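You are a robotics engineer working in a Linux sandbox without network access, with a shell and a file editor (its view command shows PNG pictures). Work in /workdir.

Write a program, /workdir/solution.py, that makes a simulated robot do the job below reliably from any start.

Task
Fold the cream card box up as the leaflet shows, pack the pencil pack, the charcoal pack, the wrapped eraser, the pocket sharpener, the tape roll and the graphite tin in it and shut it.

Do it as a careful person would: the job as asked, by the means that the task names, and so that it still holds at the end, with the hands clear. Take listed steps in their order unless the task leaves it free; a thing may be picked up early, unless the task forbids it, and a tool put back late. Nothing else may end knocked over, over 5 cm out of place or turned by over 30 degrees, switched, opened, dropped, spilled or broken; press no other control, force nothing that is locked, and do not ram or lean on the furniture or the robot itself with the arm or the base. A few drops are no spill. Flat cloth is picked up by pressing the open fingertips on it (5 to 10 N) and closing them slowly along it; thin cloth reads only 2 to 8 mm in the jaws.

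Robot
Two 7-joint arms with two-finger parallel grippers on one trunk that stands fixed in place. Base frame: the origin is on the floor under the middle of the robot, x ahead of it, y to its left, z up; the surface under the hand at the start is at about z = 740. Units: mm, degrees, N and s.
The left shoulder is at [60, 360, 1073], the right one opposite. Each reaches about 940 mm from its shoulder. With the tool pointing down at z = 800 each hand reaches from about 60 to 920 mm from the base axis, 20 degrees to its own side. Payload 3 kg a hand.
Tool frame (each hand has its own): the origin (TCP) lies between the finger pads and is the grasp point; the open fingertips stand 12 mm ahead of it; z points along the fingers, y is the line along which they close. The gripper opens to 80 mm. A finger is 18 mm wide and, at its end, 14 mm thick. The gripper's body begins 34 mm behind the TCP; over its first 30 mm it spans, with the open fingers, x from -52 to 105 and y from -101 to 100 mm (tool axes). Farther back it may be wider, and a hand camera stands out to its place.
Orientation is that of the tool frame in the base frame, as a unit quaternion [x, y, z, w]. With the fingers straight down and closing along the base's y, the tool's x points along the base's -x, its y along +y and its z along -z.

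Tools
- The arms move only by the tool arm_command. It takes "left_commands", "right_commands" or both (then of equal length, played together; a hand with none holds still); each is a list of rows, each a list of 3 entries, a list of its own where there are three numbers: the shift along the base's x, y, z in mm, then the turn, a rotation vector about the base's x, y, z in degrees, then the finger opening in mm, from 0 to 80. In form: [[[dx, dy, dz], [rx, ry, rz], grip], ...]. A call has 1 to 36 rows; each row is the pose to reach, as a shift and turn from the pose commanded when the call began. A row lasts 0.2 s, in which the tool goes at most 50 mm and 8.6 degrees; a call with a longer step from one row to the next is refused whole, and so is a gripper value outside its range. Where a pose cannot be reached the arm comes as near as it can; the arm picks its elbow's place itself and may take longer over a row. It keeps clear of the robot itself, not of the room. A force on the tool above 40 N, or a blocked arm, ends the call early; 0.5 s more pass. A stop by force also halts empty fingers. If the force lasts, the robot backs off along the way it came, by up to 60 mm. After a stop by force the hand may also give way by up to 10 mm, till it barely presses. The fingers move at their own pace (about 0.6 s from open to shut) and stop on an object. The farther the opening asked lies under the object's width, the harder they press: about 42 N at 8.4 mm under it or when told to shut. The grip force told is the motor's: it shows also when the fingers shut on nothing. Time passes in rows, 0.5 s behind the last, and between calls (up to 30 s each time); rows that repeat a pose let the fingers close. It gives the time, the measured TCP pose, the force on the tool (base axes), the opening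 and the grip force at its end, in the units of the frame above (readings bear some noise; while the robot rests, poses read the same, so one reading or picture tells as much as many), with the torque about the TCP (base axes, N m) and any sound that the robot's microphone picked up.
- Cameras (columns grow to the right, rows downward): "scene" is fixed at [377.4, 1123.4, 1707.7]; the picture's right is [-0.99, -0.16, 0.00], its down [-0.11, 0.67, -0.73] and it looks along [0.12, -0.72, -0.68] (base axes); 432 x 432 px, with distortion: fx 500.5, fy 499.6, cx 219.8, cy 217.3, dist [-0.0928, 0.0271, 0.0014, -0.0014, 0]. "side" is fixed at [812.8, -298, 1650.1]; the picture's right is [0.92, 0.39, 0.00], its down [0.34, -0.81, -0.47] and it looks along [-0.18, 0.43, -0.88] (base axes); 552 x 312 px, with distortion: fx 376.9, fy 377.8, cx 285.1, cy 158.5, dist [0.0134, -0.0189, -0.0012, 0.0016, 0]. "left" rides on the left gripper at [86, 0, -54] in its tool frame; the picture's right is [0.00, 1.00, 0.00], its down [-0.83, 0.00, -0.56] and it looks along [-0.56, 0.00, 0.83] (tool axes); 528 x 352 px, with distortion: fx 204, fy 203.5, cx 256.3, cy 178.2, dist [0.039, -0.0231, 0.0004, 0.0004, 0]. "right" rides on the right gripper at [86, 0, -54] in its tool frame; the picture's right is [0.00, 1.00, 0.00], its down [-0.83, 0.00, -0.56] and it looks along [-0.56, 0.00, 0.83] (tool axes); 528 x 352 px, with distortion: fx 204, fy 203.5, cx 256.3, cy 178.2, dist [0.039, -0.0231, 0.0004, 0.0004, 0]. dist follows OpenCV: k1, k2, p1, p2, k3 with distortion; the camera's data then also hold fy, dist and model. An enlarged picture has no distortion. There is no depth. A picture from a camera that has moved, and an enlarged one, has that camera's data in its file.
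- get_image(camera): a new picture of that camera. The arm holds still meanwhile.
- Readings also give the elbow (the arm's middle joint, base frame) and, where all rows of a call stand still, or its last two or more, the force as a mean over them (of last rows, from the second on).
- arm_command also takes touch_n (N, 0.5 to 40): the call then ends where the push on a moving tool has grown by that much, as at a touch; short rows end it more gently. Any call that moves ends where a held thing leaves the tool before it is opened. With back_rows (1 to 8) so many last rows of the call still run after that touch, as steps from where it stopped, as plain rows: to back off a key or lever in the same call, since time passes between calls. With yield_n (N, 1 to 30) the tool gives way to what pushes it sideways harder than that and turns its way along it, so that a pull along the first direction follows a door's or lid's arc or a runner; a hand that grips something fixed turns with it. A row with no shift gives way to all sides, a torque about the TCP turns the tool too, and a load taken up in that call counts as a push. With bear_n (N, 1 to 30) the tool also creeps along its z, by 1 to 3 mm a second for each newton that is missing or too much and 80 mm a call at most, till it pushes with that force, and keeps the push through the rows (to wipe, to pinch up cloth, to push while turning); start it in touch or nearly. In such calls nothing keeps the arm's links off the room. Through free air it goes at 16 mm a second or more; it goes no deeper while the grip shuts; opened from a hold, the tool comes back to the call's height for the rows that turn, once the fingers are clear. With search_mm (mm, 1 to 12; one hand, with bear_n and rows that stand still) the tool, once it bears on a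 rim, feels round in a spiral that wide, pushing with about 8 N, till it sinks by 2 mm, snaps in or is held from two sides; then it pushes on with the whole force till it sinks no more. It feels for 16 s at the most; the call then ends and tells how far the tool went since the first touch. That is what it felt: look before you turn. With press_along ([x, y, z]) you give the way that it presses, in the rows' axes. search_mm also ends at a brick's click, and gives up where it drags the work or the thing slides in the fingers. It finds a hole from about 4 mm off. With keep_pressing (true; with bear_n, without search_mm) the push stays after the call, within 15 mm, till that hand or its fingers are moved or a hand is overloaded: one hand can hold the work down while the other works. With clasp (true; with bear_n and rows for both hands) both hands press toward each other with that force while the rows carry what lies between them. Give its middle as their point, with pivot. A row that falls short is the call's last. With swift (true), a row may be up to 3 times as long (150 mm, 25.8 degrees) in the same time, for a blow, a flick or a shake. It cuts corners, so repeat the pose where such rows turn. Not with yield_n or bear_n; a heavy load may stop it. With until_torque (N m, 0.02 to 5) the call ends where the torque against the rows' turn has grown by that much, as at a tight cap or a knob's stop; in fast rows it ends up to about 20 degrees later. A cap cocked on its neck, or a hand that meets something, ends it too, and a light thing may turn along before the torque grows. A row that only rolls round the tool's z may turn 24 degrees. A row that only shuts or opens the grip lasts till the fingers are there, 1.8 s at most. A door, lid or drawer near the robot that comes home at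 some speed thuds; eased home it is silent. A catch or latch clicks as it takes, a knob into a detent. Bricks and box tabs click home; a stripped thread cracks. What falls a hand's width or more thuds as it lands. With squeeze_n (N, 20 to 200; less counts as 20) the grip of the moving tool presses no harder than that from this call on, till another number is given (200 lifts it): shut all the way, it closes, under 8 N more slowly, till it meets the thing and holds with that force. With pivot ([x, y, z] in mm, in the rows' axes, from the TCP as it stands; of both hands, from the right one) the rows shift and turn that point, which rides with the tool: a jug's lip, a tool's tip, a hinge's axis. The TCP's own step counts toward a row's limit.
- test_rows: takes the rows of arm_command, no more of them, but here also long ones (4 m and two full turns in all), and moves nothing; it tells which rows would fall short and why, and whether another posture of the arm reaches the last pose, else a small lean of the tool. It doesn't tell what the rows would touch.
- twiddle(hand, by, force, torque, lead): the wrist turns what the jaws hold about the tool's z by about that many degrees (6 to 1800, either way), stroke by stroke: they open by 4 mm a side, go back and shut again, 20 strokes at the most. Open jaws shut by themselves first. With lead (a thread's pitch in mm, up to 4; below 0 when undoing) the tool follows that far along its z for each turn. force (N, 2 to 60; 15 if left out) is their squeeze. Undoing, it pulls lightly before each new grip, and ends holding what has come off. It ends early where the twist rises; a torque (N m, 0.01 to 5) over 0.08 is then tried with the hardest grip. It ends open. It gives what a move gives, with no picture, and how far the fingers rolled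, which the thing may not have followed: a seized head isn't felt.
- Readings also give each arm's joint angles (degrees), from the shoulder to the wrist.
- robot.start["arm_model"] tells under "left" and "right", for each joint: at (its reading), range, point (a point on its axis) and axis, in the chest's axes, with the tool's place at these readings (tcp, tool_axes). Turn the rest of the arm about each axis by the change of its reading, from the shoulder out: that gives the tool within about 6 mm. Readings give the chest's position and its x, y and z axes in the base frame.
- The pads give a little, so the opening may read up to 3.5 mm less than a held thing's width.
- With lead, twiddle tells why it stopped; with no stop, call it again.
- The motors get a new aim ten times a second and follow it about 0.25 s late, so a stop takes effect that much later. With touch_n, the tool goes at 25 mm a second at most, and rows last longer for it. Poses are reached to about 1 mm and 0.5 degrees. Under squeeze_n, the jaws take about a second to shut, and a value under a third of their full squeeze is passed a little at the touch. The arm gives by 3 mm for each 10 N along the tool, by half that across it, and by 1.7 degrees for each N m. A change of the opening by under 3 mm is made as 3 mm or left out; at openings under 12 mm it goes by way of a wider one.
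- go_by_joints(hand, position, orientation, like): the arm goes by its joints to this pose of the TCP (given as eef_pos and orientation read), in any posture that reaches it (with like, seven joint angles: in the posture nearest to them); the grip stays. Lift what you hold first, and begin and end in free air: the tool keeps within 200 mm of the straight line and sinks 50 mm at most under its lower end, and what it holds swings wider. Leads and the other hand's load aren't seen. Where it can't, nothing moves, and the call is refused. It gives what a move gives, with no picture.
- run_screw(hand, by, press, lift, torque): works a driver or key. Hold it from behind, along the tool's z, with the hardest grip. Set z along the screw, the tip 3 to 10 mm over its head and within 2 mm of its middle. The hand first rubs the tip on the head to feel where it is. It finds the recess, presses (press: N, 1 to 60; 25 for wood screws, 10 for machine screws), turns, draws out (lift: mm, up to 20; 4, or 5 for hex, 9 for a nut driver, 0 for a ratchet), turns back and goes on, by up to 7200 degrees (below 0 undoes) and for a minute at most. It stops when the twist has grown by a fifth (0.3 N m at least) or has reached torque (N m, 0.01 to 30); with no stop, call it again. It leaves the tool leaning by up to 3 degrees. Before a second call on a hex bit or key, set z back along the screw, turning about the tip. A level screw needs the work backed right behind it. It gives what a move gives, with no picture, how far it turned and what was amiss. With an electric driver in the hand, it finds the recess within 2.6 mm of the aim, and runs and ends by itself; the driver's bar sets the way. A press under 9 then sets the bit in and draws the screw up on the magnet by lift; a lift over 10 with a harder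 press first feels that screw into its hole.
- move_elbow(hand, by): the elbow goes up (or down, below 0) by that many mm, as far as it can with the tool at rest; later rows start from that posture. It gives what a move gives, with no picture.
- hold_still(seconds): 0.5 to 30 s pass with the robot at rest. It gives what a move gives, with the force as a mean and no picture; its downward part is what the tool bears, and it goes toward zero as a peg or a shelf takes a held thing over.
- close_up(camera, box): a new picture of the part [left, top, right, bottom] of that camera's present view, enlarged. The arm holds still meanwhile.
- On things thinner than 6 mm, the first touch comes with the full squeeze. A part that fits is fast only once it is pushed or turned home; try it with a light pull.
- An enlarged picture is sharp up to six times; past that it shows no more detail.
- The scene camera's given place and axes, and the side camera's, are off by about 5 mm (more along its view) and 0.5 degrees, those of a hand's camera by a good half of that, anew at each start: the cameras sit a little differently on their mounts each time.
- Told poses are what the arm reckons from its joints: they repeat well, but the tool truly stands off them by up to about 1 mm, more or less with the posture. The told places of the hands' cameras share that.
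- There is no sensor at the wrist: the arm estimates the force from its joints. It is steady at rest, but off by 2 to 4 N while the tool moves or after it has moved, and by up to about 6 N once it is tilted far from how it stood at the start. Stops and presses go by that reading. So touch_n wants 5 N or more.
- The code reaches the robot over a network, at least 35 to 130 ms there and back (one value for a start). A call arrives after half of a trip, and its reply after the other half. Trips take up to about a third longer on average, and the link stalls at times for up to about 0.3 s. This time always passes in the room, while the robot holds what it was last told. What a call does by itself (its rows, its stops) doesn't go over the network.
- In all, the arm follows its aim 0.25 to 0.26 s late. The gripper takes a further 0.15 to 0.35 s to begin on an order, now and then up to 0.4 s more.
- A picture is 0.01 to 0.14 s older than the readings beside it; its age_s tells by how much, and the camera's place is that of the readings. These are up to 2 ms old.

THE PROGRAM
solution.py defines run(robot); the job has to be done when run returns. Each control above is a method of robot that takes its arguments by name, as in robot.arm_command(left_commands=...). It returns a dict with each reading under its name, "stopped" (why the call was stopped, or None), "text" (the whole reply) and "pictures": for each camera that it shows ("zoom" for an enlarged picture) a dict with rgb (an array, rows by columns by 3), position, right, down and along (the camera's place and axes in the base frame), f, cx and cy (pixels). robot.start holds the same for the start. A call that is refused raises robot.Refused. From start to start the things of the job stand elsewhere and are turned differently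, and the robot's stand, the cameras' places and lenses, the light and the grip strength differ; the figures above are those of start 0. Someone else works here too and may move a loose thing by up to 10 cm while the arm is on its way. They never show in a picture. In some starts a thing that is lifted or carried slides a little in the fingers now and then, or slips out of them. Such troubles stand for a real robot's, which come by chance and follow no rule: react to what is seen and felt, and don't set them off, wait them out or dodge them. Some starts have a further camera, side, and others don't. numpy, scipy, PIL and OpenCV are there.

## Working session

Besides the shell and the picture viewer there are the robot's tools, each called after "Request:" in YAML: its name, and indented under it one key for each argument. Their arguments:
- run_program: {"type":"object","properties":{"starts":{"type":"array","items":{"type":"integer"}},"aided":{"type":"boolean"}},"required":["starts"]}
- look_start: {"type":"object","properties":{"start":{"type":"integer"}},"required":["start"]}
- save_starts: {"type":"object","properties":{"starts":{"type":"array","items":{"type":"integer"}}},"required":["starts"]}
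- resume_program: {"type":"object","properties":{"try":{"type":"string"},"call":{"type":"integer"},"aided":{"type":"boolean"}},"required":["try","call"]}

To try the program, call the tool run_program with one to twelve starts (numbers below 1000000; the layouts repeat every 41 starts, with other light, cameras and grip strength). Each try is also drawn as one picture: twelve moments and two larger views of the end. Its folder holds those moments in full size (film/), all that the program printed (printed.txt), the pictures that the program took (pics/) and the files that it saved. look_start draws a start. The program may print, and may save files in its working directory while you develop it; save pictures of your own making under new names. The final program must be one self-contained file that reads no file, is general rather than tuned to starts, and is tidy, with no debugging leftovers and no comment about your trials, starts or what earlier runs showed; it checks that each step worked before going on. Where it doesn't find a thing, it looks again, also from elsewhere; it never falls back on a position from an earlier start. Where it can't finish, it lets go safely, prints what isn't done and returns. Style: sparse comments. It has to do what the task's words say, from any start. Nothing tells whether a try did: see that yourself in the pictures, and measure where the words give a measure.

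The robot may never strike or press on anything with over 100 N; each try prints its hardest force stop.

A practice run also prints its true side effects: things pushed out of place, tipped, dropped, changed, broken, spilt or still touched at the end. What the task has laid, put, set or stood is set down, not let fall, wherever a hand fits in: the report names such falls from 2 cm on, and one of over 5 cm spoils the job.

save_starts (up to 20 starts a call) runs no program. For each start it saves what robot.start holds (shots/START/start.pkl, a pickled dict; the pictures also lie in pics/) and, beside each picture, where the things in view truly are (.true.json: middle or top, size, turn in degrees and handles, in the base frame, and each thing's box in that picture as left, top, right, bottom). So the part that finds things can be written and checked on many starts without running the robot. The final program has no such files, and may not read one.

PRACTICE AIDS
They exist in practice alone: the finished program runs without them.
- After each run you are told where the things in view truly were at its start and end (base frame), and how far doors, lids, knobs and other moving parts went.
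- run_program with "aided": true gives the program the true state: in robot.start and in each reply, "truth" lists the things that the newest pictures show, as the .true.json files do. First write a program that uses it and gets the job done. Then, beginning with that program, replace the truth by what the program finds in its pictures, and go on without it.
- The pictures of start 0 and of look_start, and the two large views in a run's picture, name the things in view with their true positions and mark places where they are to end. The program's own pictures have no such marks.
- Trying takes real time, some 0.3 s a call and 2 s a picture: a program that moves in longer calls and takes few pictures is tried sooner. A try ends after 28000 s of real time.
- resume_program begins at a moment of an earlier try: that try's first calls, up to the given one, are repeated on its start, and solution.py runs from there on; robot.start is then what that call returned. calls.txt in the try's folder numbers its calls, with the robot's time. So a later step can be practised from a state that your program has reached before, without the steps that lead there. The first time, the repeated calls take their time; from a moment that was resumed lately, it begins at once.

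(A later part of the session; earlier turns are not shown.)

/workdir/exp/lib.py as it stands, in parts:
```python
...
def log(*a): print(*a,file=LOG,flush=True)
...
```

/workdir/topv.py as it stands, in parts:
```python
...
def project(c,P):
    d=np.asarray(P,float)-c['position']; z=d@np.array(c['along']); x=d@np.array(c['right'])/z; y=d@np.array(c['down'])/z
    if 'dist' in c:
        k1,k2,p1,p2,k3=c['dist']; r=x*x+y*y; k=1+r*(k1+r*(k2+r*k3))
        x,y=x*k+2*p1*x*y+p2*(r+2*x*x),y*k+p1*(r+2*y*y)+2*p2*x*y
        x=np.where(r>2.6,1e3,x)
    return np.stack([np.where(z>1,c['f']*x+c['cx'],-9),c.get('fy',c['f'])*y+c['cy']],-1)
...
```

View /tmp/m1.png

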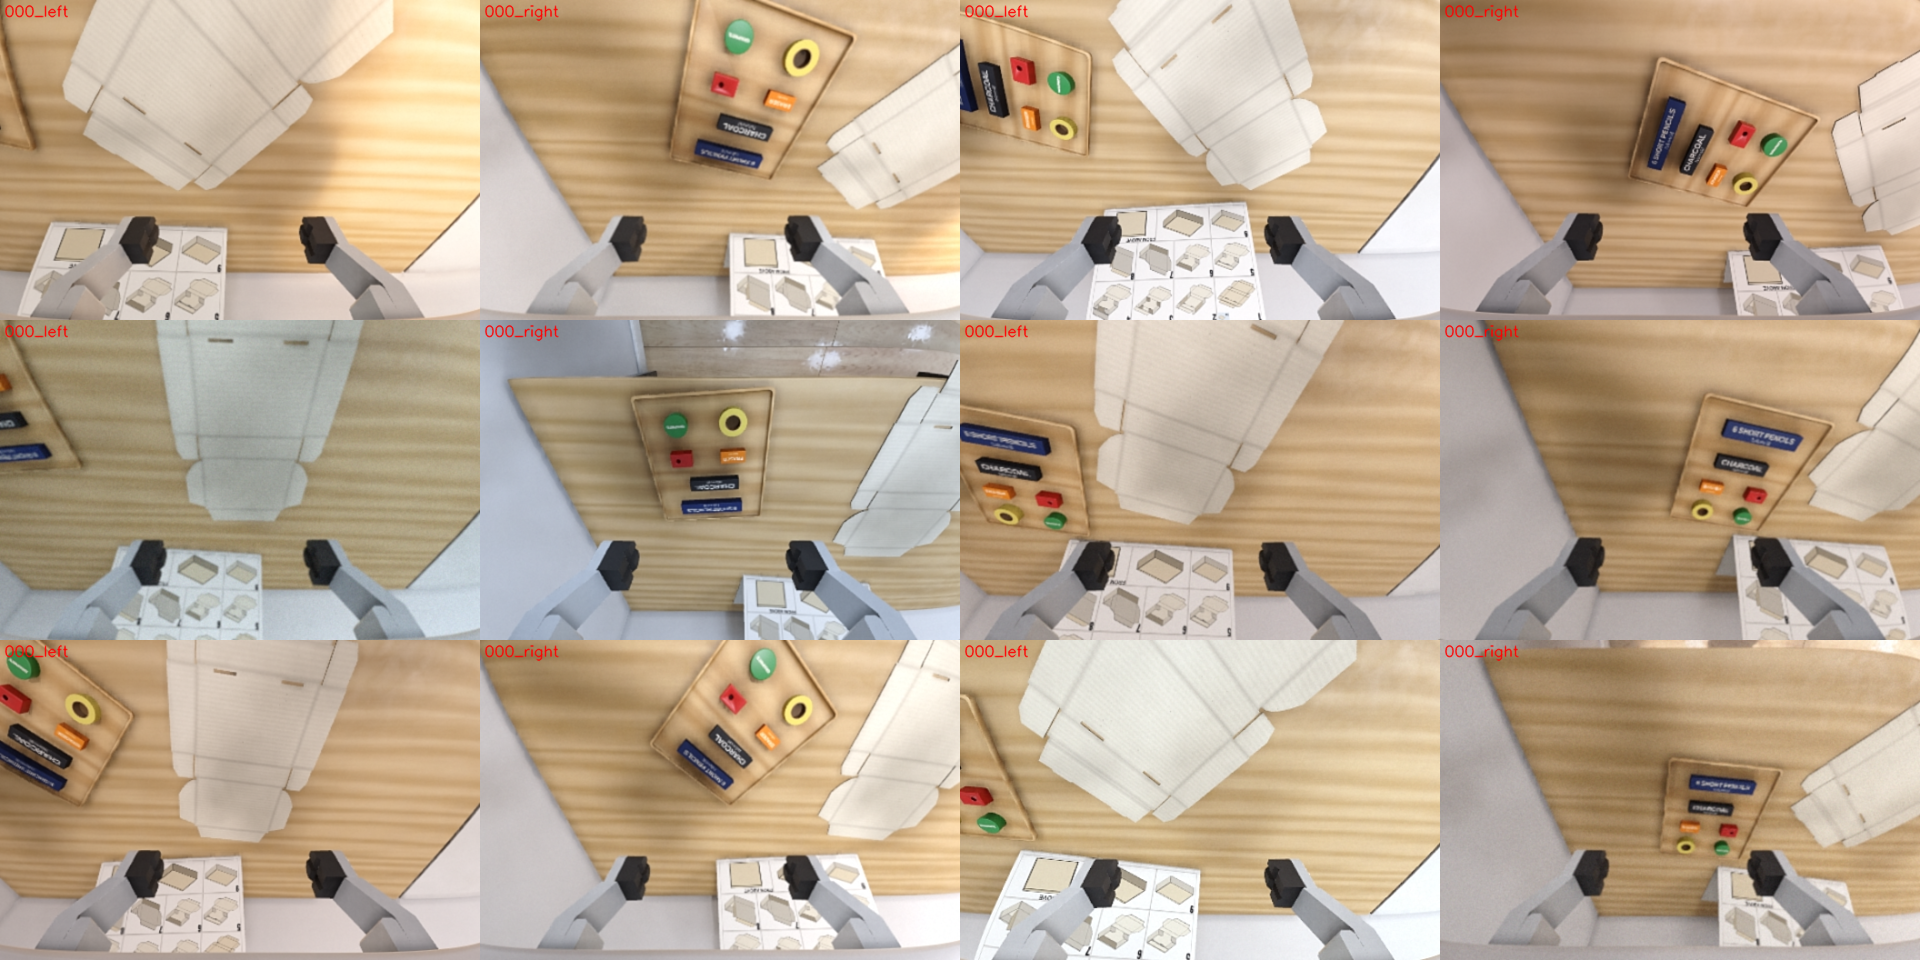

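```bash
cd /workdir
cat > t_.py <<'E'
import numpy as np,pickle,cv2,json
from topv import *
from scipy.spatial.transform import Rotation as Rot
rows=[]
for s in range(40):
    P=pickle.load(open(f'shots/{s}/start.pkl','rb'))['pictures']
    out=[]
    for cam in ('left','right'):
        c=P[cam]; T={t['name']:t for t in json.load(open(f'shots/{s}/pics/000_{cam}.true.json'))['things']}
        def col(p):
            uv=project(c,p).round().astype(int); ok=(uv[:,0]>0)&(uv[:,0]<527)&(uv[:,1]>0)&(uv[:,1]<230)
            return np.median(c['rgb'][uv[ok,1],uv[ok,0]],0).astype(int) if ok.sum()>3 else None
        def pts(t,xs,ys,z): return np.array(t['centre'])*[1,1,0]+Rot.from_euler('z',t['yaw'],degrees=True).apply([(x,y,z) for x in xs for y in ys])
        if cam=='left':
            out.append(('card',col(pts(T['cream card box'],range(-90,90,10),range(-60,60,10),743))))
            out.append(('med',np.median(c['rgb'][:230].reshape(-1,3),0).astype(int)))
        else:
            out.append(('med',np.median(c['rgb'][:230].reshape(-1,3),0).astype(int)))
            for n,xs,ys in (('pencil pack',range(-60,60,5),(-10,10)),('charcoal pack',range(-45,45,5),(-10,10)),('wrapped eraser',range(-20,20,2),(-9,9)),('pocket sharpener',range(-16,16,2),(-10,10)),('tape roll',(-17,17),range(-5,5)),('graphite tin',(-10,0,10),(-12,12))):
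                out.append((n[:3],col(pts(T[n],xs,ys,T[n]['foot_top_z'][1])) if n in T else None))
    print(s,*[f'{k}{v}' for k,v in out])
E
python3 t_.py
```

```text
0 card[217 204 188] med[216 199 172] med[201 169 129] pen[50 49 78] cha[75 61 57] wra[246 152  67] poc[197  56  52] tap[255 239 133] gra[105 177 127]
1 card[192 182 160] med[174 149 107] med[144 118  86] pen[36 47 87] cha[40 38 40] wra[189 111  32] poc[165  40  36] tap[187 168  78] gra[ 47 107  55]
2 card[229 217 202] med[204 179 139] med[179 148 112] pen[ 61  65 105] cha[92 77 66] wra[213 137  72] poc[190  60  52] tap[220 192 104] gra[ 73 139  80]
3 card[228 221 211] med[220 196 158] med[187 153 117] pen[31 34 66] cha[64 54 47] wra[221 134  63] poc[202  67  58] tap[224 194 116] gra[ 72 147  88]
4 card[238 223 207] med[206 173 132] med[177 158 124] pen[ 63  60 101] cha[62 61 64] wra[233 155  73] poc[194  83  81] tap[185 165 117] graNone
5 card[255 243 222] med[254 232 179] med[188 157 113] pen[53 57 98] cha[87 70 66] wra[247 157  71] poc[206  67  62] tap[250 226 118] graNone
6 card[240 229 212] med[228 202 156] med[176 152 112] pen[100  91  85] cha[130 110  79] wra[185 122  67] poc[175  66  49] tap[195 169  78] gra[ 71 125  64]
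7 card[170 175 170] med[164 155 125] med[168 156 140] pen[44 55 99] cha[46 49 56] wra[192 121  52] poc[133  36  38] tap[199 195 105] gra[ 41 105  62]
8 card[202 196 192] med[188 167 134] med[173 150 118] pen[48 55 99] cha[47 45 50] wra[185 105  37] poc[173  46  44] tap[163 146  70] gra[ 52 116  64]
9 card[255 239 209] med[250 212 154] med[195 167 117] pen[36 37 59] cha[40 36 28] wra[226 140  51] poc[184  46  36] tap[222 195 104] gra[ 71 146  73]
10 card[202 188 176] med[184 152 113] med[167 159 123] pen[38 51 95] cha[53 52 50] wra[177 132  72] poc[149  65  52] tap[192 188 102] gra[ 55 101  60]
11 card[205 195 180] med[209 181 138] med[189 156 112] pen[51 54 90] cha[57 49 47] wra[230 137  51] poc[195  53  45] tap[228 202 101] gra[ 89 152  94]
12 card[208 194 179] med[197 171 134] med[176 156 123] pen[ 99  91 101] cha[112  95  75] wra[212 144  80] poc[181  62  51] tap[215 191 103] gra[ 67 132  73]
13 card[226 220 211] med[215 192 155] med[191 160 129] pen[ 57  61 102] cha[62 57 59] wra[236 144  68] poc[195  54  51] tapNone gra[ 74 148  89]
14 card[234 225 211] med[205 174 134] med[188 166 128] pen[124 117 119] cha[114 104  86] wra[223 149  78] poc[189  64  55] tap[234 214 115] gra[ 77 145  81]
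15 card[255 254 239] med[247 222 188] med[152 146 117] pen[51 59 99] cha[48 49 55] wra[191 124  56] poc[170  67  69] tap[191 186 102] gra[ 66 137  92]
16 card[248 224 201] med[225 182 134] med[177 157 120] pen[176 151 126] cha[178 151 123] wra[225 153  97] poc[187 147 121] tap[219 200 101] gra[ 65 114  61]
17 card[219 185 157] med[199 150 105] med[177 140  96] pen[40 37 68] cha[52 39 36] wra[178 104  44] poc[145  41  31] tap[143 120  52] gra[ 48 106  52]
18 card[199 183 168] med[194 165 126] med[202 179 137] pen[38 44 77] cha[59 55 56] wra[247 161  75] poc[215  85  80] tap[255 242 138] gra[120 178 133]
19 card[228 224 208] med[198 170 127] med[163 141 104] pen[57 50 81] cha[72 61 51] wra[210 128  61] poc[167  47  42] tap[212 193  99] gra[ 60 126  73]
20 card[216 209 195] med[191 164 136] med[184 165 142] pen[113 103 117] cha[115  99  81] wra[212 137  66] poc[195  70  52] tap[143 111  55] gra[ 73 132  72]
21 card[159 152 133] med[173 150 110] med[183 156 123] pen[ 88  76 101] cha[99 80 62] wra[235 144  65] poc[203  58  45] tap[224 192  95] gra[ 72 141  71]
22 card[228 208 182] med[187 154 110] med[168 143 105] pen[47 48 75] cha[98 77 59] wra[186 119  63] poc[148  53  36] tap[180 157  67] gra[ 59 116  53]
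23 card[211 188 167] med[198 162 119] med[178 156 119] pen[52 51 79] cha[110  97  84] wra[224 153  87] poc[196  91  79] tap[228 207 118] gra[110 162 114]
24 card[231 217 201] med[247 211 166] med[167 147 117] pen[45 51 96] cha[56 53 55] wra[221 134  63] poc[172  49  45] tap[219 198 111] graNone
25 card[232 231 222] med[220 203 166] med[179 160 125] pen[85 75 92] cha[112  98  78] wra[198 131  72] poc[170  65  52] tap[210 188  98] graNone
26 card[210 201 199] med[182 158 130] med[176 166 144] pen[118 112 137] cha[118 108 107] wra[237 175 117] pocNone tap[243 233 148] graNone
27 card[255 253 226] med[236 209 183] med[223 186 150] penNone cha[88 82 79] wra[252 172  85] poc[224  64  56] tap[255 234 124] gra[ 74 149  80]
28 card[210 202 193] med[214 189 150] med[155 156 135] pen[42 52 92] cha[42 47 53] wra[194 133  56] poc[168  63  63] tap[198 199 130] gra[ 93 157 125]
29 card[197 181 154] med[203 173 124] med[198 179 141] pen[35 40 74] cha[65 59 57] wra[226 147  68] poc[194  62  59] tap[239 221 126] gra[ 79 153  92]
30 card[239 217 193] med[220 183 135] med[176 161 125] pen[109  99 102] cha[114 100  71] wra[189 126  67] poc[167  72  56] tap[218 200 105] gra[ 87 138  81]
31 card[239 241 236] med[216 197 161] med[184 170 139] pen[ 92  90 124] cha[114 103  92] wra[243 166  87] poc[205  90  94] tapNone graNone
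32 card[188 182 171] med[193 176 142] med[169 139 103] pen[117  93  94] cha[128 106  93] wra[200 129  71] poc[173  58  44] tap[150 116  68] gra[ 72 127  79]
33 card[219 205 183] med[207 179 133] med[157 132  95] pen[ 62  70 108] cha[54 53 55] wra[177 101  30] poc[174  54  49] tap[159 143  61] gra[ 58 121  66]
34 card[205 194 179] med[177 155 123] med[178 171 149] pen[46 55 98] cha[38 37 43] wra[183 110  48] poc[186  52  50] tap[206 191 108] gra[ 72 147  85]
35 card[251 232 213] med[240 207 166] med[183 158 135] pen[105 108 112] cha[156 126  97] wra[225 159 102] poc[194 121  91] tap[186 157  91] gra[ 79 130  74]
36 card[214 205 190] med[196 170 129] med[179 146 101] pen[61 54 75] cha[98 84 59] wra[202 129  62] poc[192  70  56] tap[219 195  97] gra[ 69 139  74]
37 card[193 187 175] med[230 204 158] med[176 147 121] penNone chaNone wraNone poc[118  30  18] tap[251 231 135] gra[ 61 112  65]
38 card[206 199 182] med[189 168 132] med[191 170 129] pen[47 49 78] cha[113  97  74] wra[220 150  79] poc[196  67  55] tap[223 203 105] gra[ 69 140  79]
39 card[186 164 142] med[156 122  83] med[152 142 117] pen[97 80 77] cha[126 104  76] wra[229 153  87] poc[199  76  57] tap[241 216 116] gra[ 85 151  82]
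```

```bash
cd /workdir; python3 - <<'E'
import numpy as np,pickle,cv2
T=[]
for s in (0,1,5,9,14,17,21,23,28,31,34,38):
    c=pickle.load(open(f'shots/{s}/start.pkl','rb'))['pictures']['left']
    im=cv2.GaussianBlur(c['rgb'].astype(np.float32),(0,0),1)+5
    f=np.log(im[...,0]/im[...,2]); 
    g=np.clip(f*255+30,0,255).astype(np.uint8)
    T.append(cv2.resize(np.hstack([c['rgb'][...,::-1],cv2.applyColorMap(g,cv2.COLORMAP_TURBO)]),None,fx=.6,fy=.6,interpolation=cv2.INTER_AREA))
cv2.imwrite('/tmp/m.png',np.vstack([np.hstack(T[i:i+3]) for i in range(0,12,3)]))
E
```

```text
(no output)
```

View /tmp/m.png

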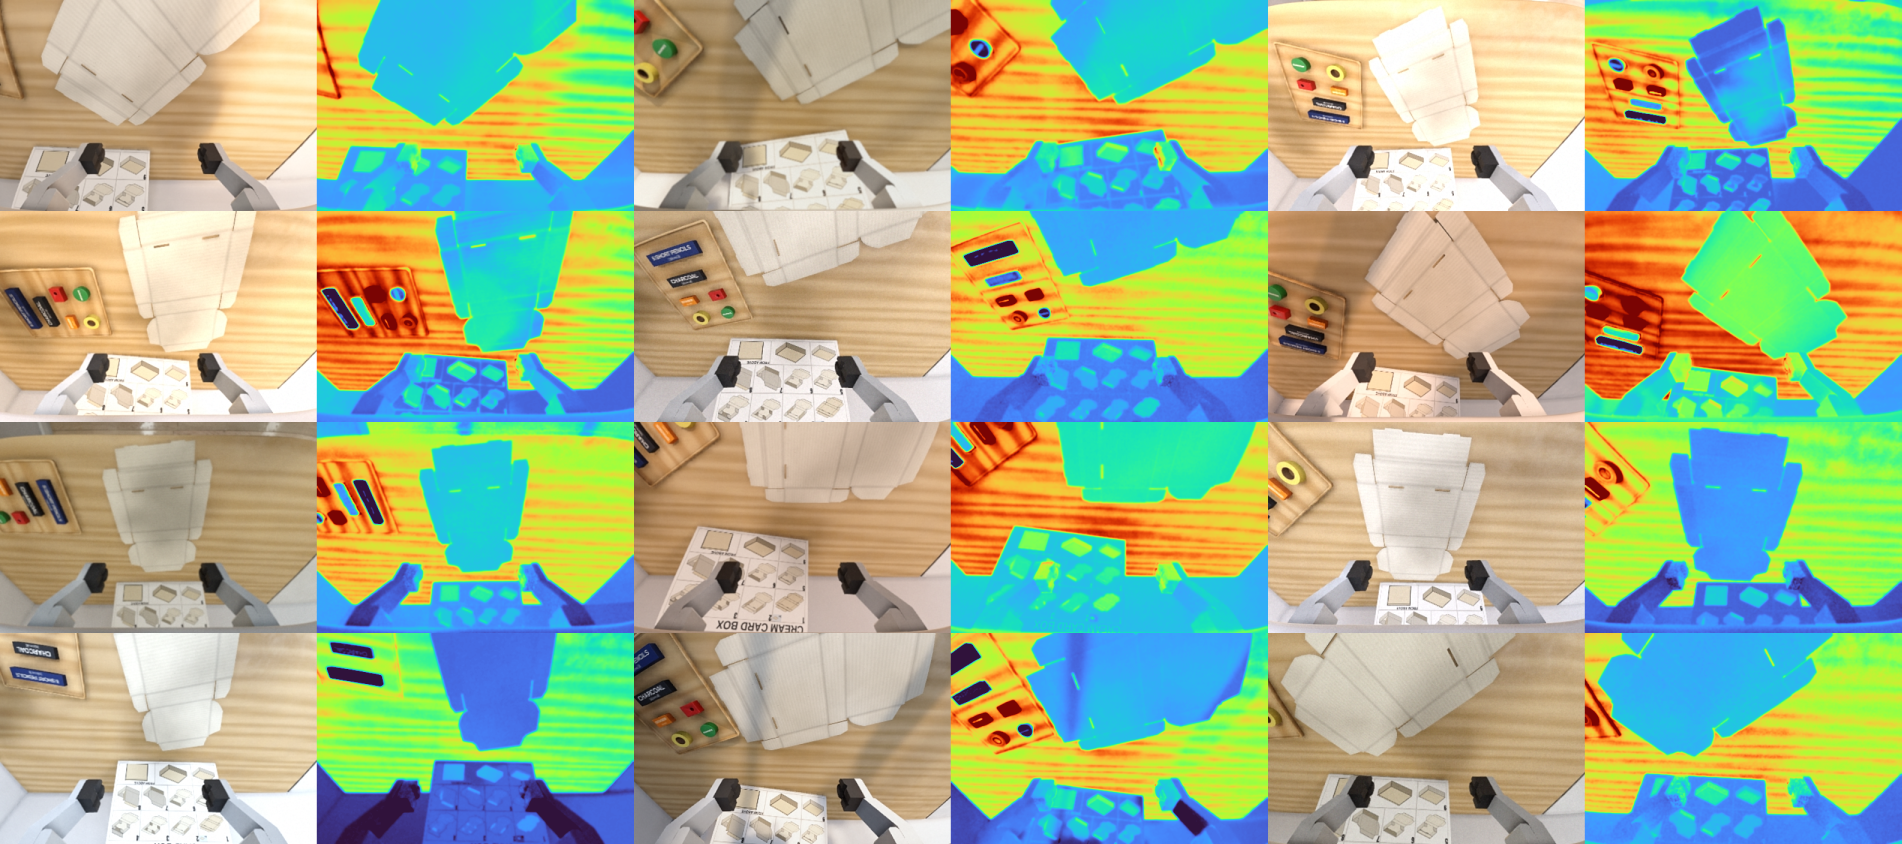

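```bash
cd /workdir; python3 - <<'E'
import numpy as np,cv2
T=[]
for f in ('034_start2/pics/036_right','034_start2/pics/066_left','048_start2/pics/271_right','050_start2/pics/308_left','054_start2/pics/359_right','057_start2/pics/415_right'):
    im=cv2.imread(f'runs/{f}.png'); x=im.astype(np.float32)+5
    g=np.clip(np.log(x[...,2]/x[...,0])*350+20,0,255).astype(np.uint8)
    T.append(cv2.resize(np.hstack([im,cv2.cvtColor(g,cv2.COLOR_GRAY2BGR)]),None,fx=.93,fy=.93,interpolation=cv2.INTER_AREA))
cv2.imwrite('/tmp/m.png',np.vstack([np.hstack(T[i:i+2]) for i in range(0,6,2)]))
E
cat runs/054_start2/pics/359_right.json; head -c 600 runs/054_start2/calls.txt; ls runs/054_start2 runs/054_start2/pics
```

```text
{"position": [664.9, -37.8, 805.5], "right": [-0.6058, 0.0006, 0.7956], "down": [0.7509, -0.3301, 0.572], "along": [0.263, 0.9439, 0.1996], "f": 204.0, "cx": 256.3, "cy": 178.2, "fy": 203.5, "dist": [0.039, -0.0231, 0.0004, 0.0004, 0], "model": "radial", "age_s": 0.019}1 3.5 s arm_command
2 3.6 s get_image
3 5.4 s arm_command
4 7.4 s arm_command
5 8.8 s arm_command
6 10.0 s arm_command
7 11.8 s arm_command
8 13.8 s arm_command
9 15.6 s arm_command
10 16.8 s arm_command
11 18.0 s arm_command
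12 22.2 s arm_command
13 25.4 s arm_command
14 29.1 s arm_command
15 30.7 s arm_command
16 36.9 s arm_command
17 38.1 s arm_command
18 39.3 s arm_command
19 40.5 s arm_command
20 41.7 s arm_command
21 42.7 s arm_command
22 43.7 s arm_command
23 48.5 s arm_command
24 52.5 s arm_command
25 56.3 s arm_command
26 59.3 s arm_command
27 59.4 s get_image
28 61.1 s arm_command
29runs/054_start2:
calls.txt
film
film.png
log.txt
pics
printed.txt
replies.txt
solution.py
states.pkl

runs/054_start2/pics:
333_right.json
333_right.png
342_right.json
342_right.png
347_left.json
347_left.png
354_left.json
354_left.png
358_left.json
358_left.png
359_right.json
359_right.png
360_scene.json
360_scene.png
```

View /tmp/m.png

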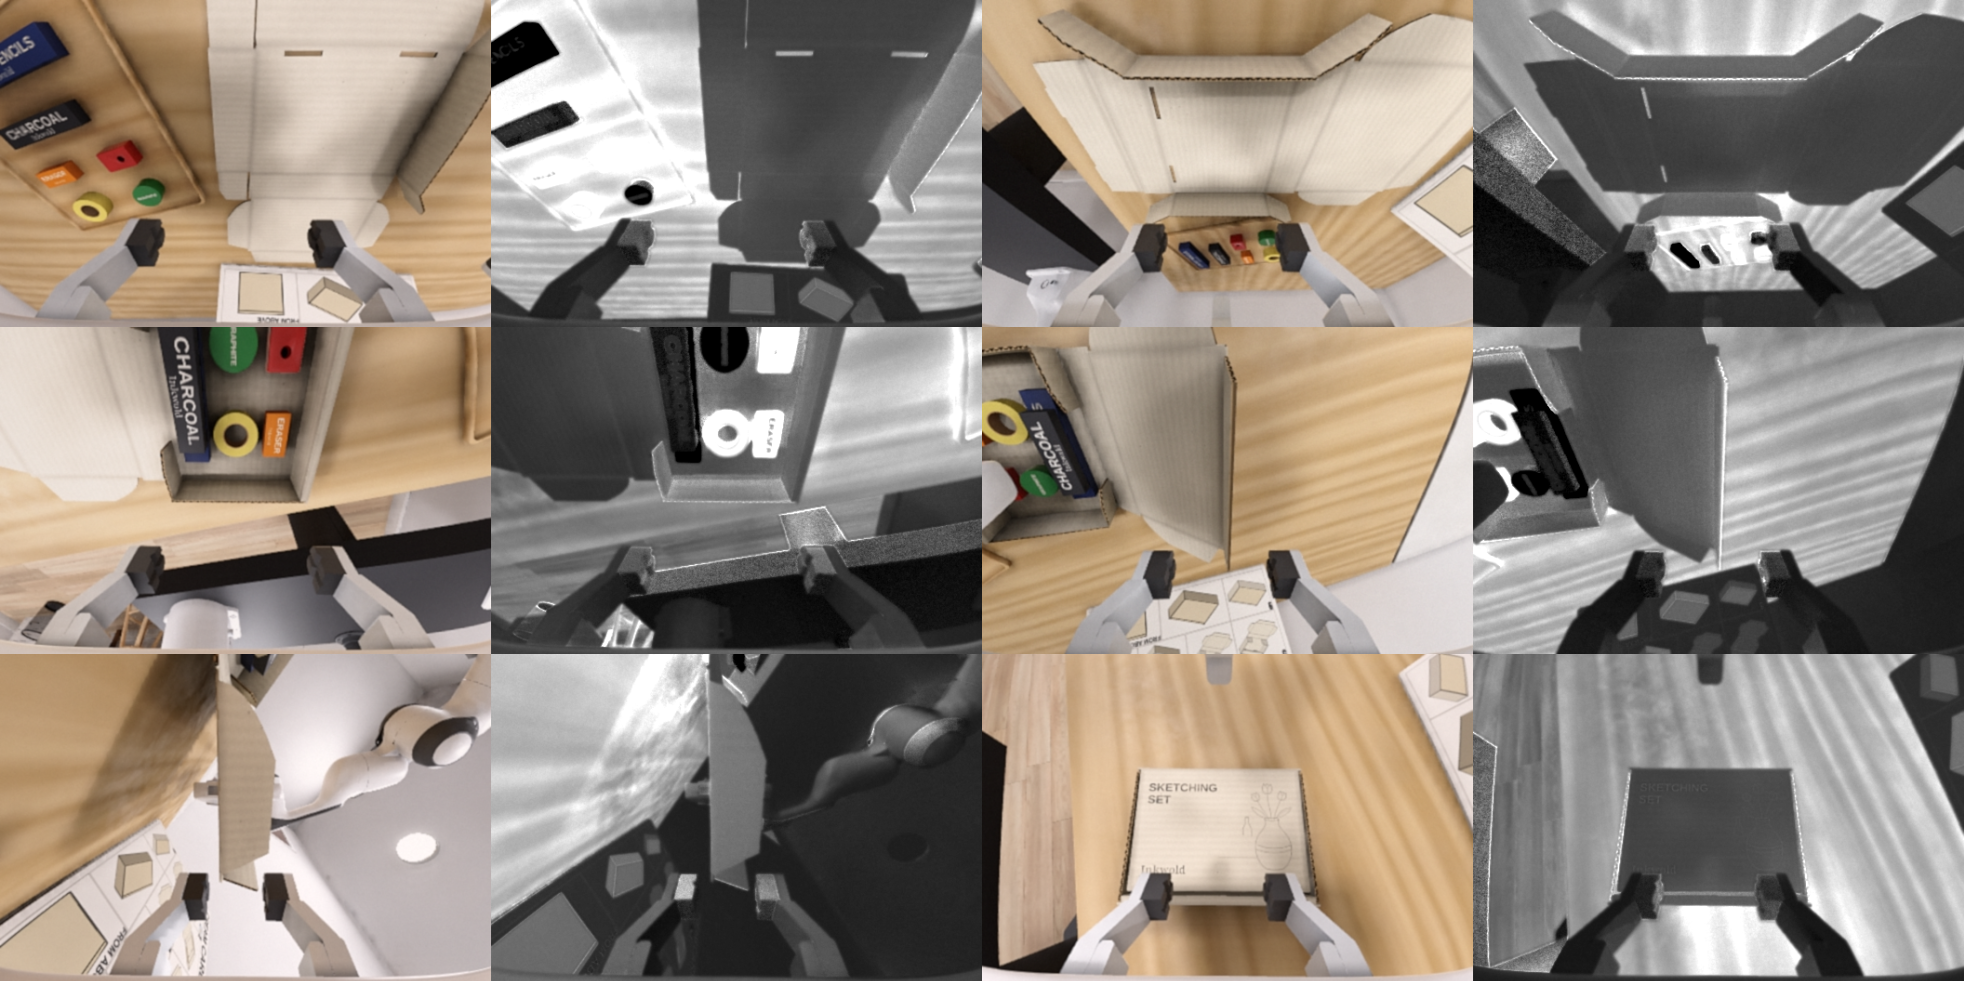

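```bash
cd /workdir; for r in 038 039 040 041 047; do echo "== $r"; awk '/^def run/{p=1} p' runs/${r}_start2/solution.py | cut -c1-220; done; for r in 038 039 040 041; do echo "== $r"; grep -v "     q " runs/${r}_start2/log.txt | sed -E 's/ (RB|LB|RF|LF|Lw|Rw|lid|bw|flap)=[-0-9.]+//g' | cut -c1-170; done
```

```text
== 038
def run(robot):
    b=Bot(robot); b.frame()
    ear(b,1,-1); b.frame()
    front(b)
    b.move(left=((0,120,200),tool(90),80),right=((0,-120,200),tool(270),80)); b.pic('left'); b.pic('right'); b.pic('scene'); b.st('end')
== 039
def run(robot):
    b=Bot(robot); X=28
    for a,q in front_path(X):
        if a['wt']+a['iw']>85:
            b.move(right=q,v=5,hold=1); b.st(f"{a['wt']+a['iw']:.0f} {q[2]}")
    b.move(right=((X,-70.5,10.5),None,16),v=3,hold=3); b.st('16'); log(b.last['right_grip_width'],b.last['right_grasp_force'])
    b.move(right=((X,-73,10),None,0),hold=5); b.st('shut'); log(b.last['right_grip_width'],b.last['right_grasp_force'])
    b.move(right=(None,None,40),hold=3); b.st('open')
    b.move(right=((X,-73,150),),left=((-34,85,150),),v=25); b.st('up')
    b.move(left=((0,120,200),tool(180),80),right=((0,-120,200),tool(0),80)); b.pic('left'); b.pic('right'); b.pic('scene'); b.st('end')
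== 040
def run(robot):
    b=Bot(robot); X=28
    def S(t): b.st(t); log('      ',b.last['right_grip_width'],b.last['right_grasp_force'])
    for z in (14,17,20,23,17,12):
        b.move(right=((X,-71,z),None,0),v=3,hold=3); S(f'z{z}')
    b.move(right=((X,-78,14),None,0),v=3,hold=3); S('y')
    b.move(right=((X,-70,14),None,24),v=3,hold=3); S('24')
    b.move(right=((X,-68,5),None,24),v=3,hold=3); S('low')
    b.move(right=((X,-72,7),None,0),hold=5); S('shut')
    b.move(right=((X,-73,12),None,0),hold=5); S('shut up')
    b.move(right=(None,None,40),hold=3); b.st('open')
    b.move(right=((X,-73,150),),left=((-34,85,150),),v=25); b.st('up')
    b.move(left=((0,120,200),tool(180),80),right=((0,-120,200),tool(0),80)); b.pic('left'); b.pic('right'); b.pic('scene'); b.st('end')
== 041
def run(robot):
    b=Bot(robot); X=28
    def S(t): b.st(t); log('      ',b.last['right_grip_width'],b.last['right_grasp_force'])
    S('0')
    b.move(right=(None,None,40),hold=3); b.st('open')
    b.move(right=((X,-73,150),),left=((-34,85,150),),v=25); b.st('up')
    b.move(left=((0,180,200),tool(180),80),right=((60,-20,150),tool(0),80)); b.pic('left'); b.pic('right'); b.pic('scene'); b.st('end')
== 047
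def run(robot):
    b=Bot(robot); b.sync('left'); b.sync('right'); b.strict=False
    def S(t): b.st(t); log('      ',b.last['right_grip_width'],b.last['right_grasp_force'])
    b.move(left=((-34,85,10),),v=4); b.move(left=((-34,200,100),))
    p=b.local('right')[0]
    b.move(right=(p,None,0),hold=6,squeeze_n=20); S('sq20')
    for d in (3,6,9,12,15,17):
        b.move(right=(p-V(0,0,d),),v=2,hold=3); S(f'{d}')
        if b.F('right')[2]>31: break
    b.move(right=(p-V(0,0,3),),v=3,hold=1); S('back')
    b.move(right=(None,None,30),hold=3); S('open')
    b.move(right=((28,-73,70),),v=15); S('up')
== 038
     stage room 30 8 gap 69 0 1 [-36.  28.  30. 118. -22.  39.  -7.] [ 38.  48.   0.  74.   0.  58. -67.]
 98 press      L[ 35.1 200.2   2.9][ 1.3 -0.5 20.5] R[ 123.7 -113.5  127.8][0.4 1.1 1. ] box[0. 0. 2.]-0/0 Rs=90.3
100 grip       L[ 35.1 200.2   2.9][ 1.3 -0.5 20.6] R[ 123.6 -113.6   27.4][1.  1.  0.4] box[0. 0. 2.]-0/0 Rs=90.5
102 RF152      L[ 35.  199.8   2.9][ 0.7 -1.4 21. ] R[ 79.2 -32.8  27.6][-2.2  2.  -0.1] box[-0.7 -1.2  2. ]-0/0 Rs=89.5 fw=0.6
103 back       L[ 35.2 199.9   2.9][ 1.  -1.  20.9] R[ 55.1 -75.3  28. ][ 0.5  2.  -0.5] box[ 0.3 -1.   2. ]-0/0 fw=0.6 Rs=89.7
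105 rel        L[ 34.8 200.4 120.2][ 0.6 -0.7  0.2] R[ 55.1 -76.  126.7][ 0.8  0.8 -1.1] box[ 0.3 -1.   2. ]-0/0 Rs=89.7 fw=0.6
     stage room 16 31 gap 22 0 0 [-11.   7.  15. 140.  -9.  33.  -4.] [  31.   29.   15.  105.  -10.   47. -114.]
113 press      L[-33.2  85.4   4.2][-1.8  5.  27.7] R[  -0.3 -150.5  149.7][ 1.2  1.4 -0.9] box[0. 0. 1.]-0/0 Ls=89.9 Rs=89.7
115 table      L[-33.3  85.3   4.2][-1.6  4.8 27.6] R[  -0.4 -138.4    1.3][ 0.1 -0.5  2.4] box[0. 0. 1.]-0/0 fw=0.6
116 pre        L[-33.3  85.2   4.3][-1.4  5.1 27.4] R[  -0.1 -135.4    1. ][ -0.3 -10.2   5.2] box[0. 0. 1.]-0/0 wt=0.3 fw=0.3
118 lifted     L[-33.3  85.5   4.2][-1.5  5.1 27.7] R[ -0.3 -83.8  82.9][ 1.7 -4.   0.4] box[0. 0. 1.]-0/0 iw=8.8 wt=13.0 fw=50.6
119 rel        L[-33.1  85.3   4.2][-1.   5.  26.8] R[  -0.7 -145.   116. ][ 0.3  0.4 -2.2] box[0. 0. 1.]-0/0 iw=0.8 wt=3.9 Ls=89.3 fw=23.4
120 low        L[-33.1  85.3   4.2][-1.1  4.4 27.4] R[  27.6 -220.5   14.9][-0.1  0.7  0.2] box[0. 0. 1.]-0/0 iw=0.8 wt=3.9 Ls=89.3 fw=23.4
121 72         L[-33.1  85.2   4.2][-1.2  4.4 27.5] R[  27.7 -136.2   83.8][ 0.4 -3.6  1.7] box[0. 0. 1.]-0/0 iw=7.8 wt=12.0 fw=66.4 Ls=88.7
122 84/14      L[-33.1  85.2   4.2][-1.3  4.4 27.7] R[  27.4 -116.2   85.6][-0.6 -3.2  0. ] box[0. 0. 1.]-0/0 iw=6.4 wt=10.7 fw=80.6 Ls=88.7
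123 90/20      L[-33.1  85.2   4.2][-1.   4.5 27.3] R[  27.5 -100.7   84.3][-1.7 -1.7  2.2] box[0. 0. 1.]-0/0 iw=6.7 wt=11.7 fw=90.5 Ls=88.7
124 90/40      L[-33.1  85.2   4.2][-1.1  4.5 27.2] R[ 27.6 -90.3  77.8][-0.4 -5.1  2.3] box[0. 0. 1.]-0/0 iw=12.4 wt=23.7 fw=90.6 Ls=88.7
125 90/60      L[-33.1  85.2   4.2][-1.   4.4 27.3] R[ 27.4 -81.   67.8][-0.8 -3.6  3.2] box[0. 0. 1.]-0/0 wt=42.5 iw=12.3 fw=90.6 Ls=88.7
126 90/80      L[-33.1  85.2   4.2][-1.1  4.5 27.4] R[ 28.  -68.9  57. ][ 0.9 -2.7  3.5] box[0. 0. 1.]-0/0 wt=63.9 iw=11.4 fw=90.6 Ls=88.7
127 90/100     L[-33.1  85.2   4.2][-1.   4.4 27.3] R[ 28.5 -62.   47.5][ 0.7 -0.8  4.2] box[0. 0. 1.]-0/0 wt=79.3 iw=10.6 fw=90.5 Rs=89.5
128 90/120     L[-33.1  85.1   4.2][-1.   4.3 27.4] R[ 28.4 -62.6  38. ][1.  0.7 5.5] box[0. 0. 1.]-0/0 wt=97.1 iw=11.0 fw=88.7 Rs=90.0
129 90/140     L[-33.1  85.1   4.2][-1.1  4.4 27.4] R[ 28.4 -63.7  32.5][1.4 1.  8.1] box[0. 0. 1.]-0/0 wt=97.9 iw=26.9 fw=88.8 Rs=90.0
130 90/160     L[-33.1  85.1   4.3][-0.4  4.  26.9] R[ 27.9 -67.3  29.8][-1.8 -2.2 17.8] box[0. 0. 1.]-0/0 wt=97.8 iw=47.3 fw=90.2 Rs=90.1
131 14         L[-33.1  85.1   4.3][-0.9  4.1 27.1] R[ 28.1 -69.7  30. ][ 2.1  3.9 13.2] box[0. 0. 1.]-0/0 wt=97.2 iw=59.5 fw=89.9 Rs=90.2
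132 shut       L[-33.1  85.1   4.3][-0.8  4.  27. ] R[ 28.1 -70.2  30.1][ 1.3  2.9 13.3] box[0. 0. 1.]-0/0 wt=96.5 iw=61.2 fw=89.6 Rs=90.2
15.6
133 open       L[-33.   85.1   4.2][-1.   3.7 27.4] R[ 27.9 -70.2  31.8][0.6 2.3 1.4] box[0. 0. 1.]-0/0 wt=85.9 iw=45.4 fw=86.1 Rs=90.2
134 up         L[-34.   85.8 149.5][ 0.5 -0.3  0.9] R[ 28.2 -73.  149.1][ 1.   1.1 -0.5] box[ 0.3 -1.   2. ]1/0 iw=33.4 wt=55.6 fw=51.7 Rs=90.2
138 end        L[  0.1 120.5 199.6][ 0.6 -2.7  1.1] R[  -0.3 -120.2  199.1][2.1 0.4 0. ] box[ 0.3 -1.   2. ]1/0 iw=33.4 wt=55.6 fw=51.7
== 039
127 90 42      L[-33.4  85.2   4. ][-1.1  4.3 27.3] R[ 27.7 -58.   51. ][ 2.2 -1.9  1.9] box[0. 0. 1.]-0/0 iw=10.0 wt=78.4 fw=90.5 Rs=89.5
128 100 42     L[-33.4  85.2   4. ][-1.1  4.4 27.3] R[ 27.9 -56.7  44.3][ 0.8 -1.2  4.3] box[0. 0. 1.]-0/0 iw=10.0 wt=87.3 fw=90.5 Rs=89.5
129 110 42     L[-33.4  85.1   4. ][-1.   4.4 27.3] R[ 28.1 -56.6  38.1][ 0.6 -3.   4.6] box[0. 0. 1.]-0/0 iw=10.4 wt=95.7 fw=90.5 Rs=89.9
130 120 42     L[-33.4  85.1   4. ][-1.   4.4 27.3] R[ 27.9 -57.4  32.3][1.1 0.2 6. ] box[0. 0. 1.]-0/0 iw=15.9 wt=98.3 fw=90.6 Rs=90.0
131 130 40     L[-33.4  85.1   4. ][-1.   4.3 27.3] R[ 27.8 -59.7  27.2][2.1 2.5 4. ] box[0. 0. 1.]-0/0 iw=26.4 wt=98.4 fw=90.5 Rs=90.0
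132 140 35     L[-33.4  85.1   4. ][-1.1  4.3 27.3] R[ 27.1 -61.4  22.2][1.8 3.9 3.2] box[0. 0. 1.]-0/0 iw=36.6 wt=98.4 fw=90.5 Rs=90.1
133 150 29     L[-33.3  85.1   4. ][-0.8  3.8 27.3] R[ 26.7 -63.6  17.7][-0.2  3.7  3.6] box[0. 0. 1.]-0/0 iw=47.3 fw=90.5 wt=98.2 Rs=90.1
134 160 23     L[-33.2  84.9   4. ][-0.7  3.5 27.2] R[ 26.8 -66.6  15.3][0.2 4.7 3.9] box[0. 0. 1.]-0/0 iw=58.1 fw=90.4 wt=97.9 Rs=90.1
135 16         L[-33.2  84.9   4. ][-0.5  3.5 27.1] R[ 27.  -68.3  15.1][-2.   2.2  7. ] box[0. 0. 1.]-0/0 iw=72.6 fw=89.7 wt=88.4 Rs=90.1
20.1 24.6
136 shut       L[-33.2  84.9   4. ][-0.3  3.3 27. ] R[ 27.1 -69.4  15.3][-1.   3.8  8. ] box[ 0.3 -1.   1. ]-0/0 iw=80.0 fw=89.3 wt=83.9 Rs=90.1
18.0 35.4
137 open       L[-33.2  84.8   4. ][-0.7  3.3 27.4] R[ 27.  -70.3  15.6][0.9 2.  0.5] box[ 0.3 -1.   1. ]-0/0 fw=87.2 iw=71.6 wt=78.4 Rs=90.1
138 up         L[-33.9  85.6 149.2][ 0.6 -1.6  0.2] R[ 28.  -73.8 149.2][ 0.   0.7 -0.8] box[ 0.5 -1.9  2. ]-0/0 iw=43.9 wt=56.6 fw=52.2 Rs=90.1
142 end        L[ -0.  120.4 200. ][ 0.6 -1.   1.2] R[  -0.1 -120.6  199.4][-0.4 -0.  -0.5] box[ 0.5 -1.9  2. ]-0/0 iw=43.9 wt=56.6 fw=52.2
== 040
137 z14        L[-33.2  84.8   4. ][-0.5  3.3 27.3] R[ 26.9 -70.   15.6][0.3 1.7 2.5] box[ 0.3 -1.   1. ]-0/0 iw=87.3 fw=90.0 wt=78.6 Rs=90.1
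       16.7 30.0
   >> stopped in row 4 (left hand): the force on the tool passed its limit at 45 N (the readings are from after the stop); the commanded pose is now the measured one
138 halt       L[-32.7  85.    4.5][-1.   3.3 28.3] R[ 28.  -72.2  16.4][-1.1  0.6 -1.3] box[1.7 1.5 2. ]-0/0 iw=109.9 fw=90.0 wt=70.2 Rs=90.1
== 041
138 0          L[-32.7  85.    4.5][-1.   3.3 28.3] R[ 27.8 -72.4  16.3][-1.1  0.6 -1.3] box[1.7 1.5 2. ]-0/0 iw=109.9 fw=90.0 wt=70.2 Rs=90.1 Ls=90.1
       9.2 26.4
139 open       L[-32.7  85.1   4.2][ 0.3 -2.   4.9] R[ 27.5 -72.5  16.4][ 2.1  0.7 -1.5] box[1.7 1.5 1. ]-0/0 iw=108.5 fw=89.7 wt=69.7 Rs=90.1 Ls=90.1
140 up         L[-30.6  86.7 160.8][ 1.  -1.7 -0.1] R[ 27.8 -73.6 149.4][ 0.6  0.5 -2.1] box[1.7 1.5 2. ]-0/0 wt=69.8 iw=108.4 fw=89.8 Rs=90.1
144 end        L[  4.  181.7 210.6][ 0.7 -0.5  0.6] R[ 59.9 -20.4 149.6][-0.4  0.2  0. ] box[1.7 1.5 2. ]-0/0 wt=69.8 Rs=90.1 iw=108.4 fw=89.8 Ls=90.1
```

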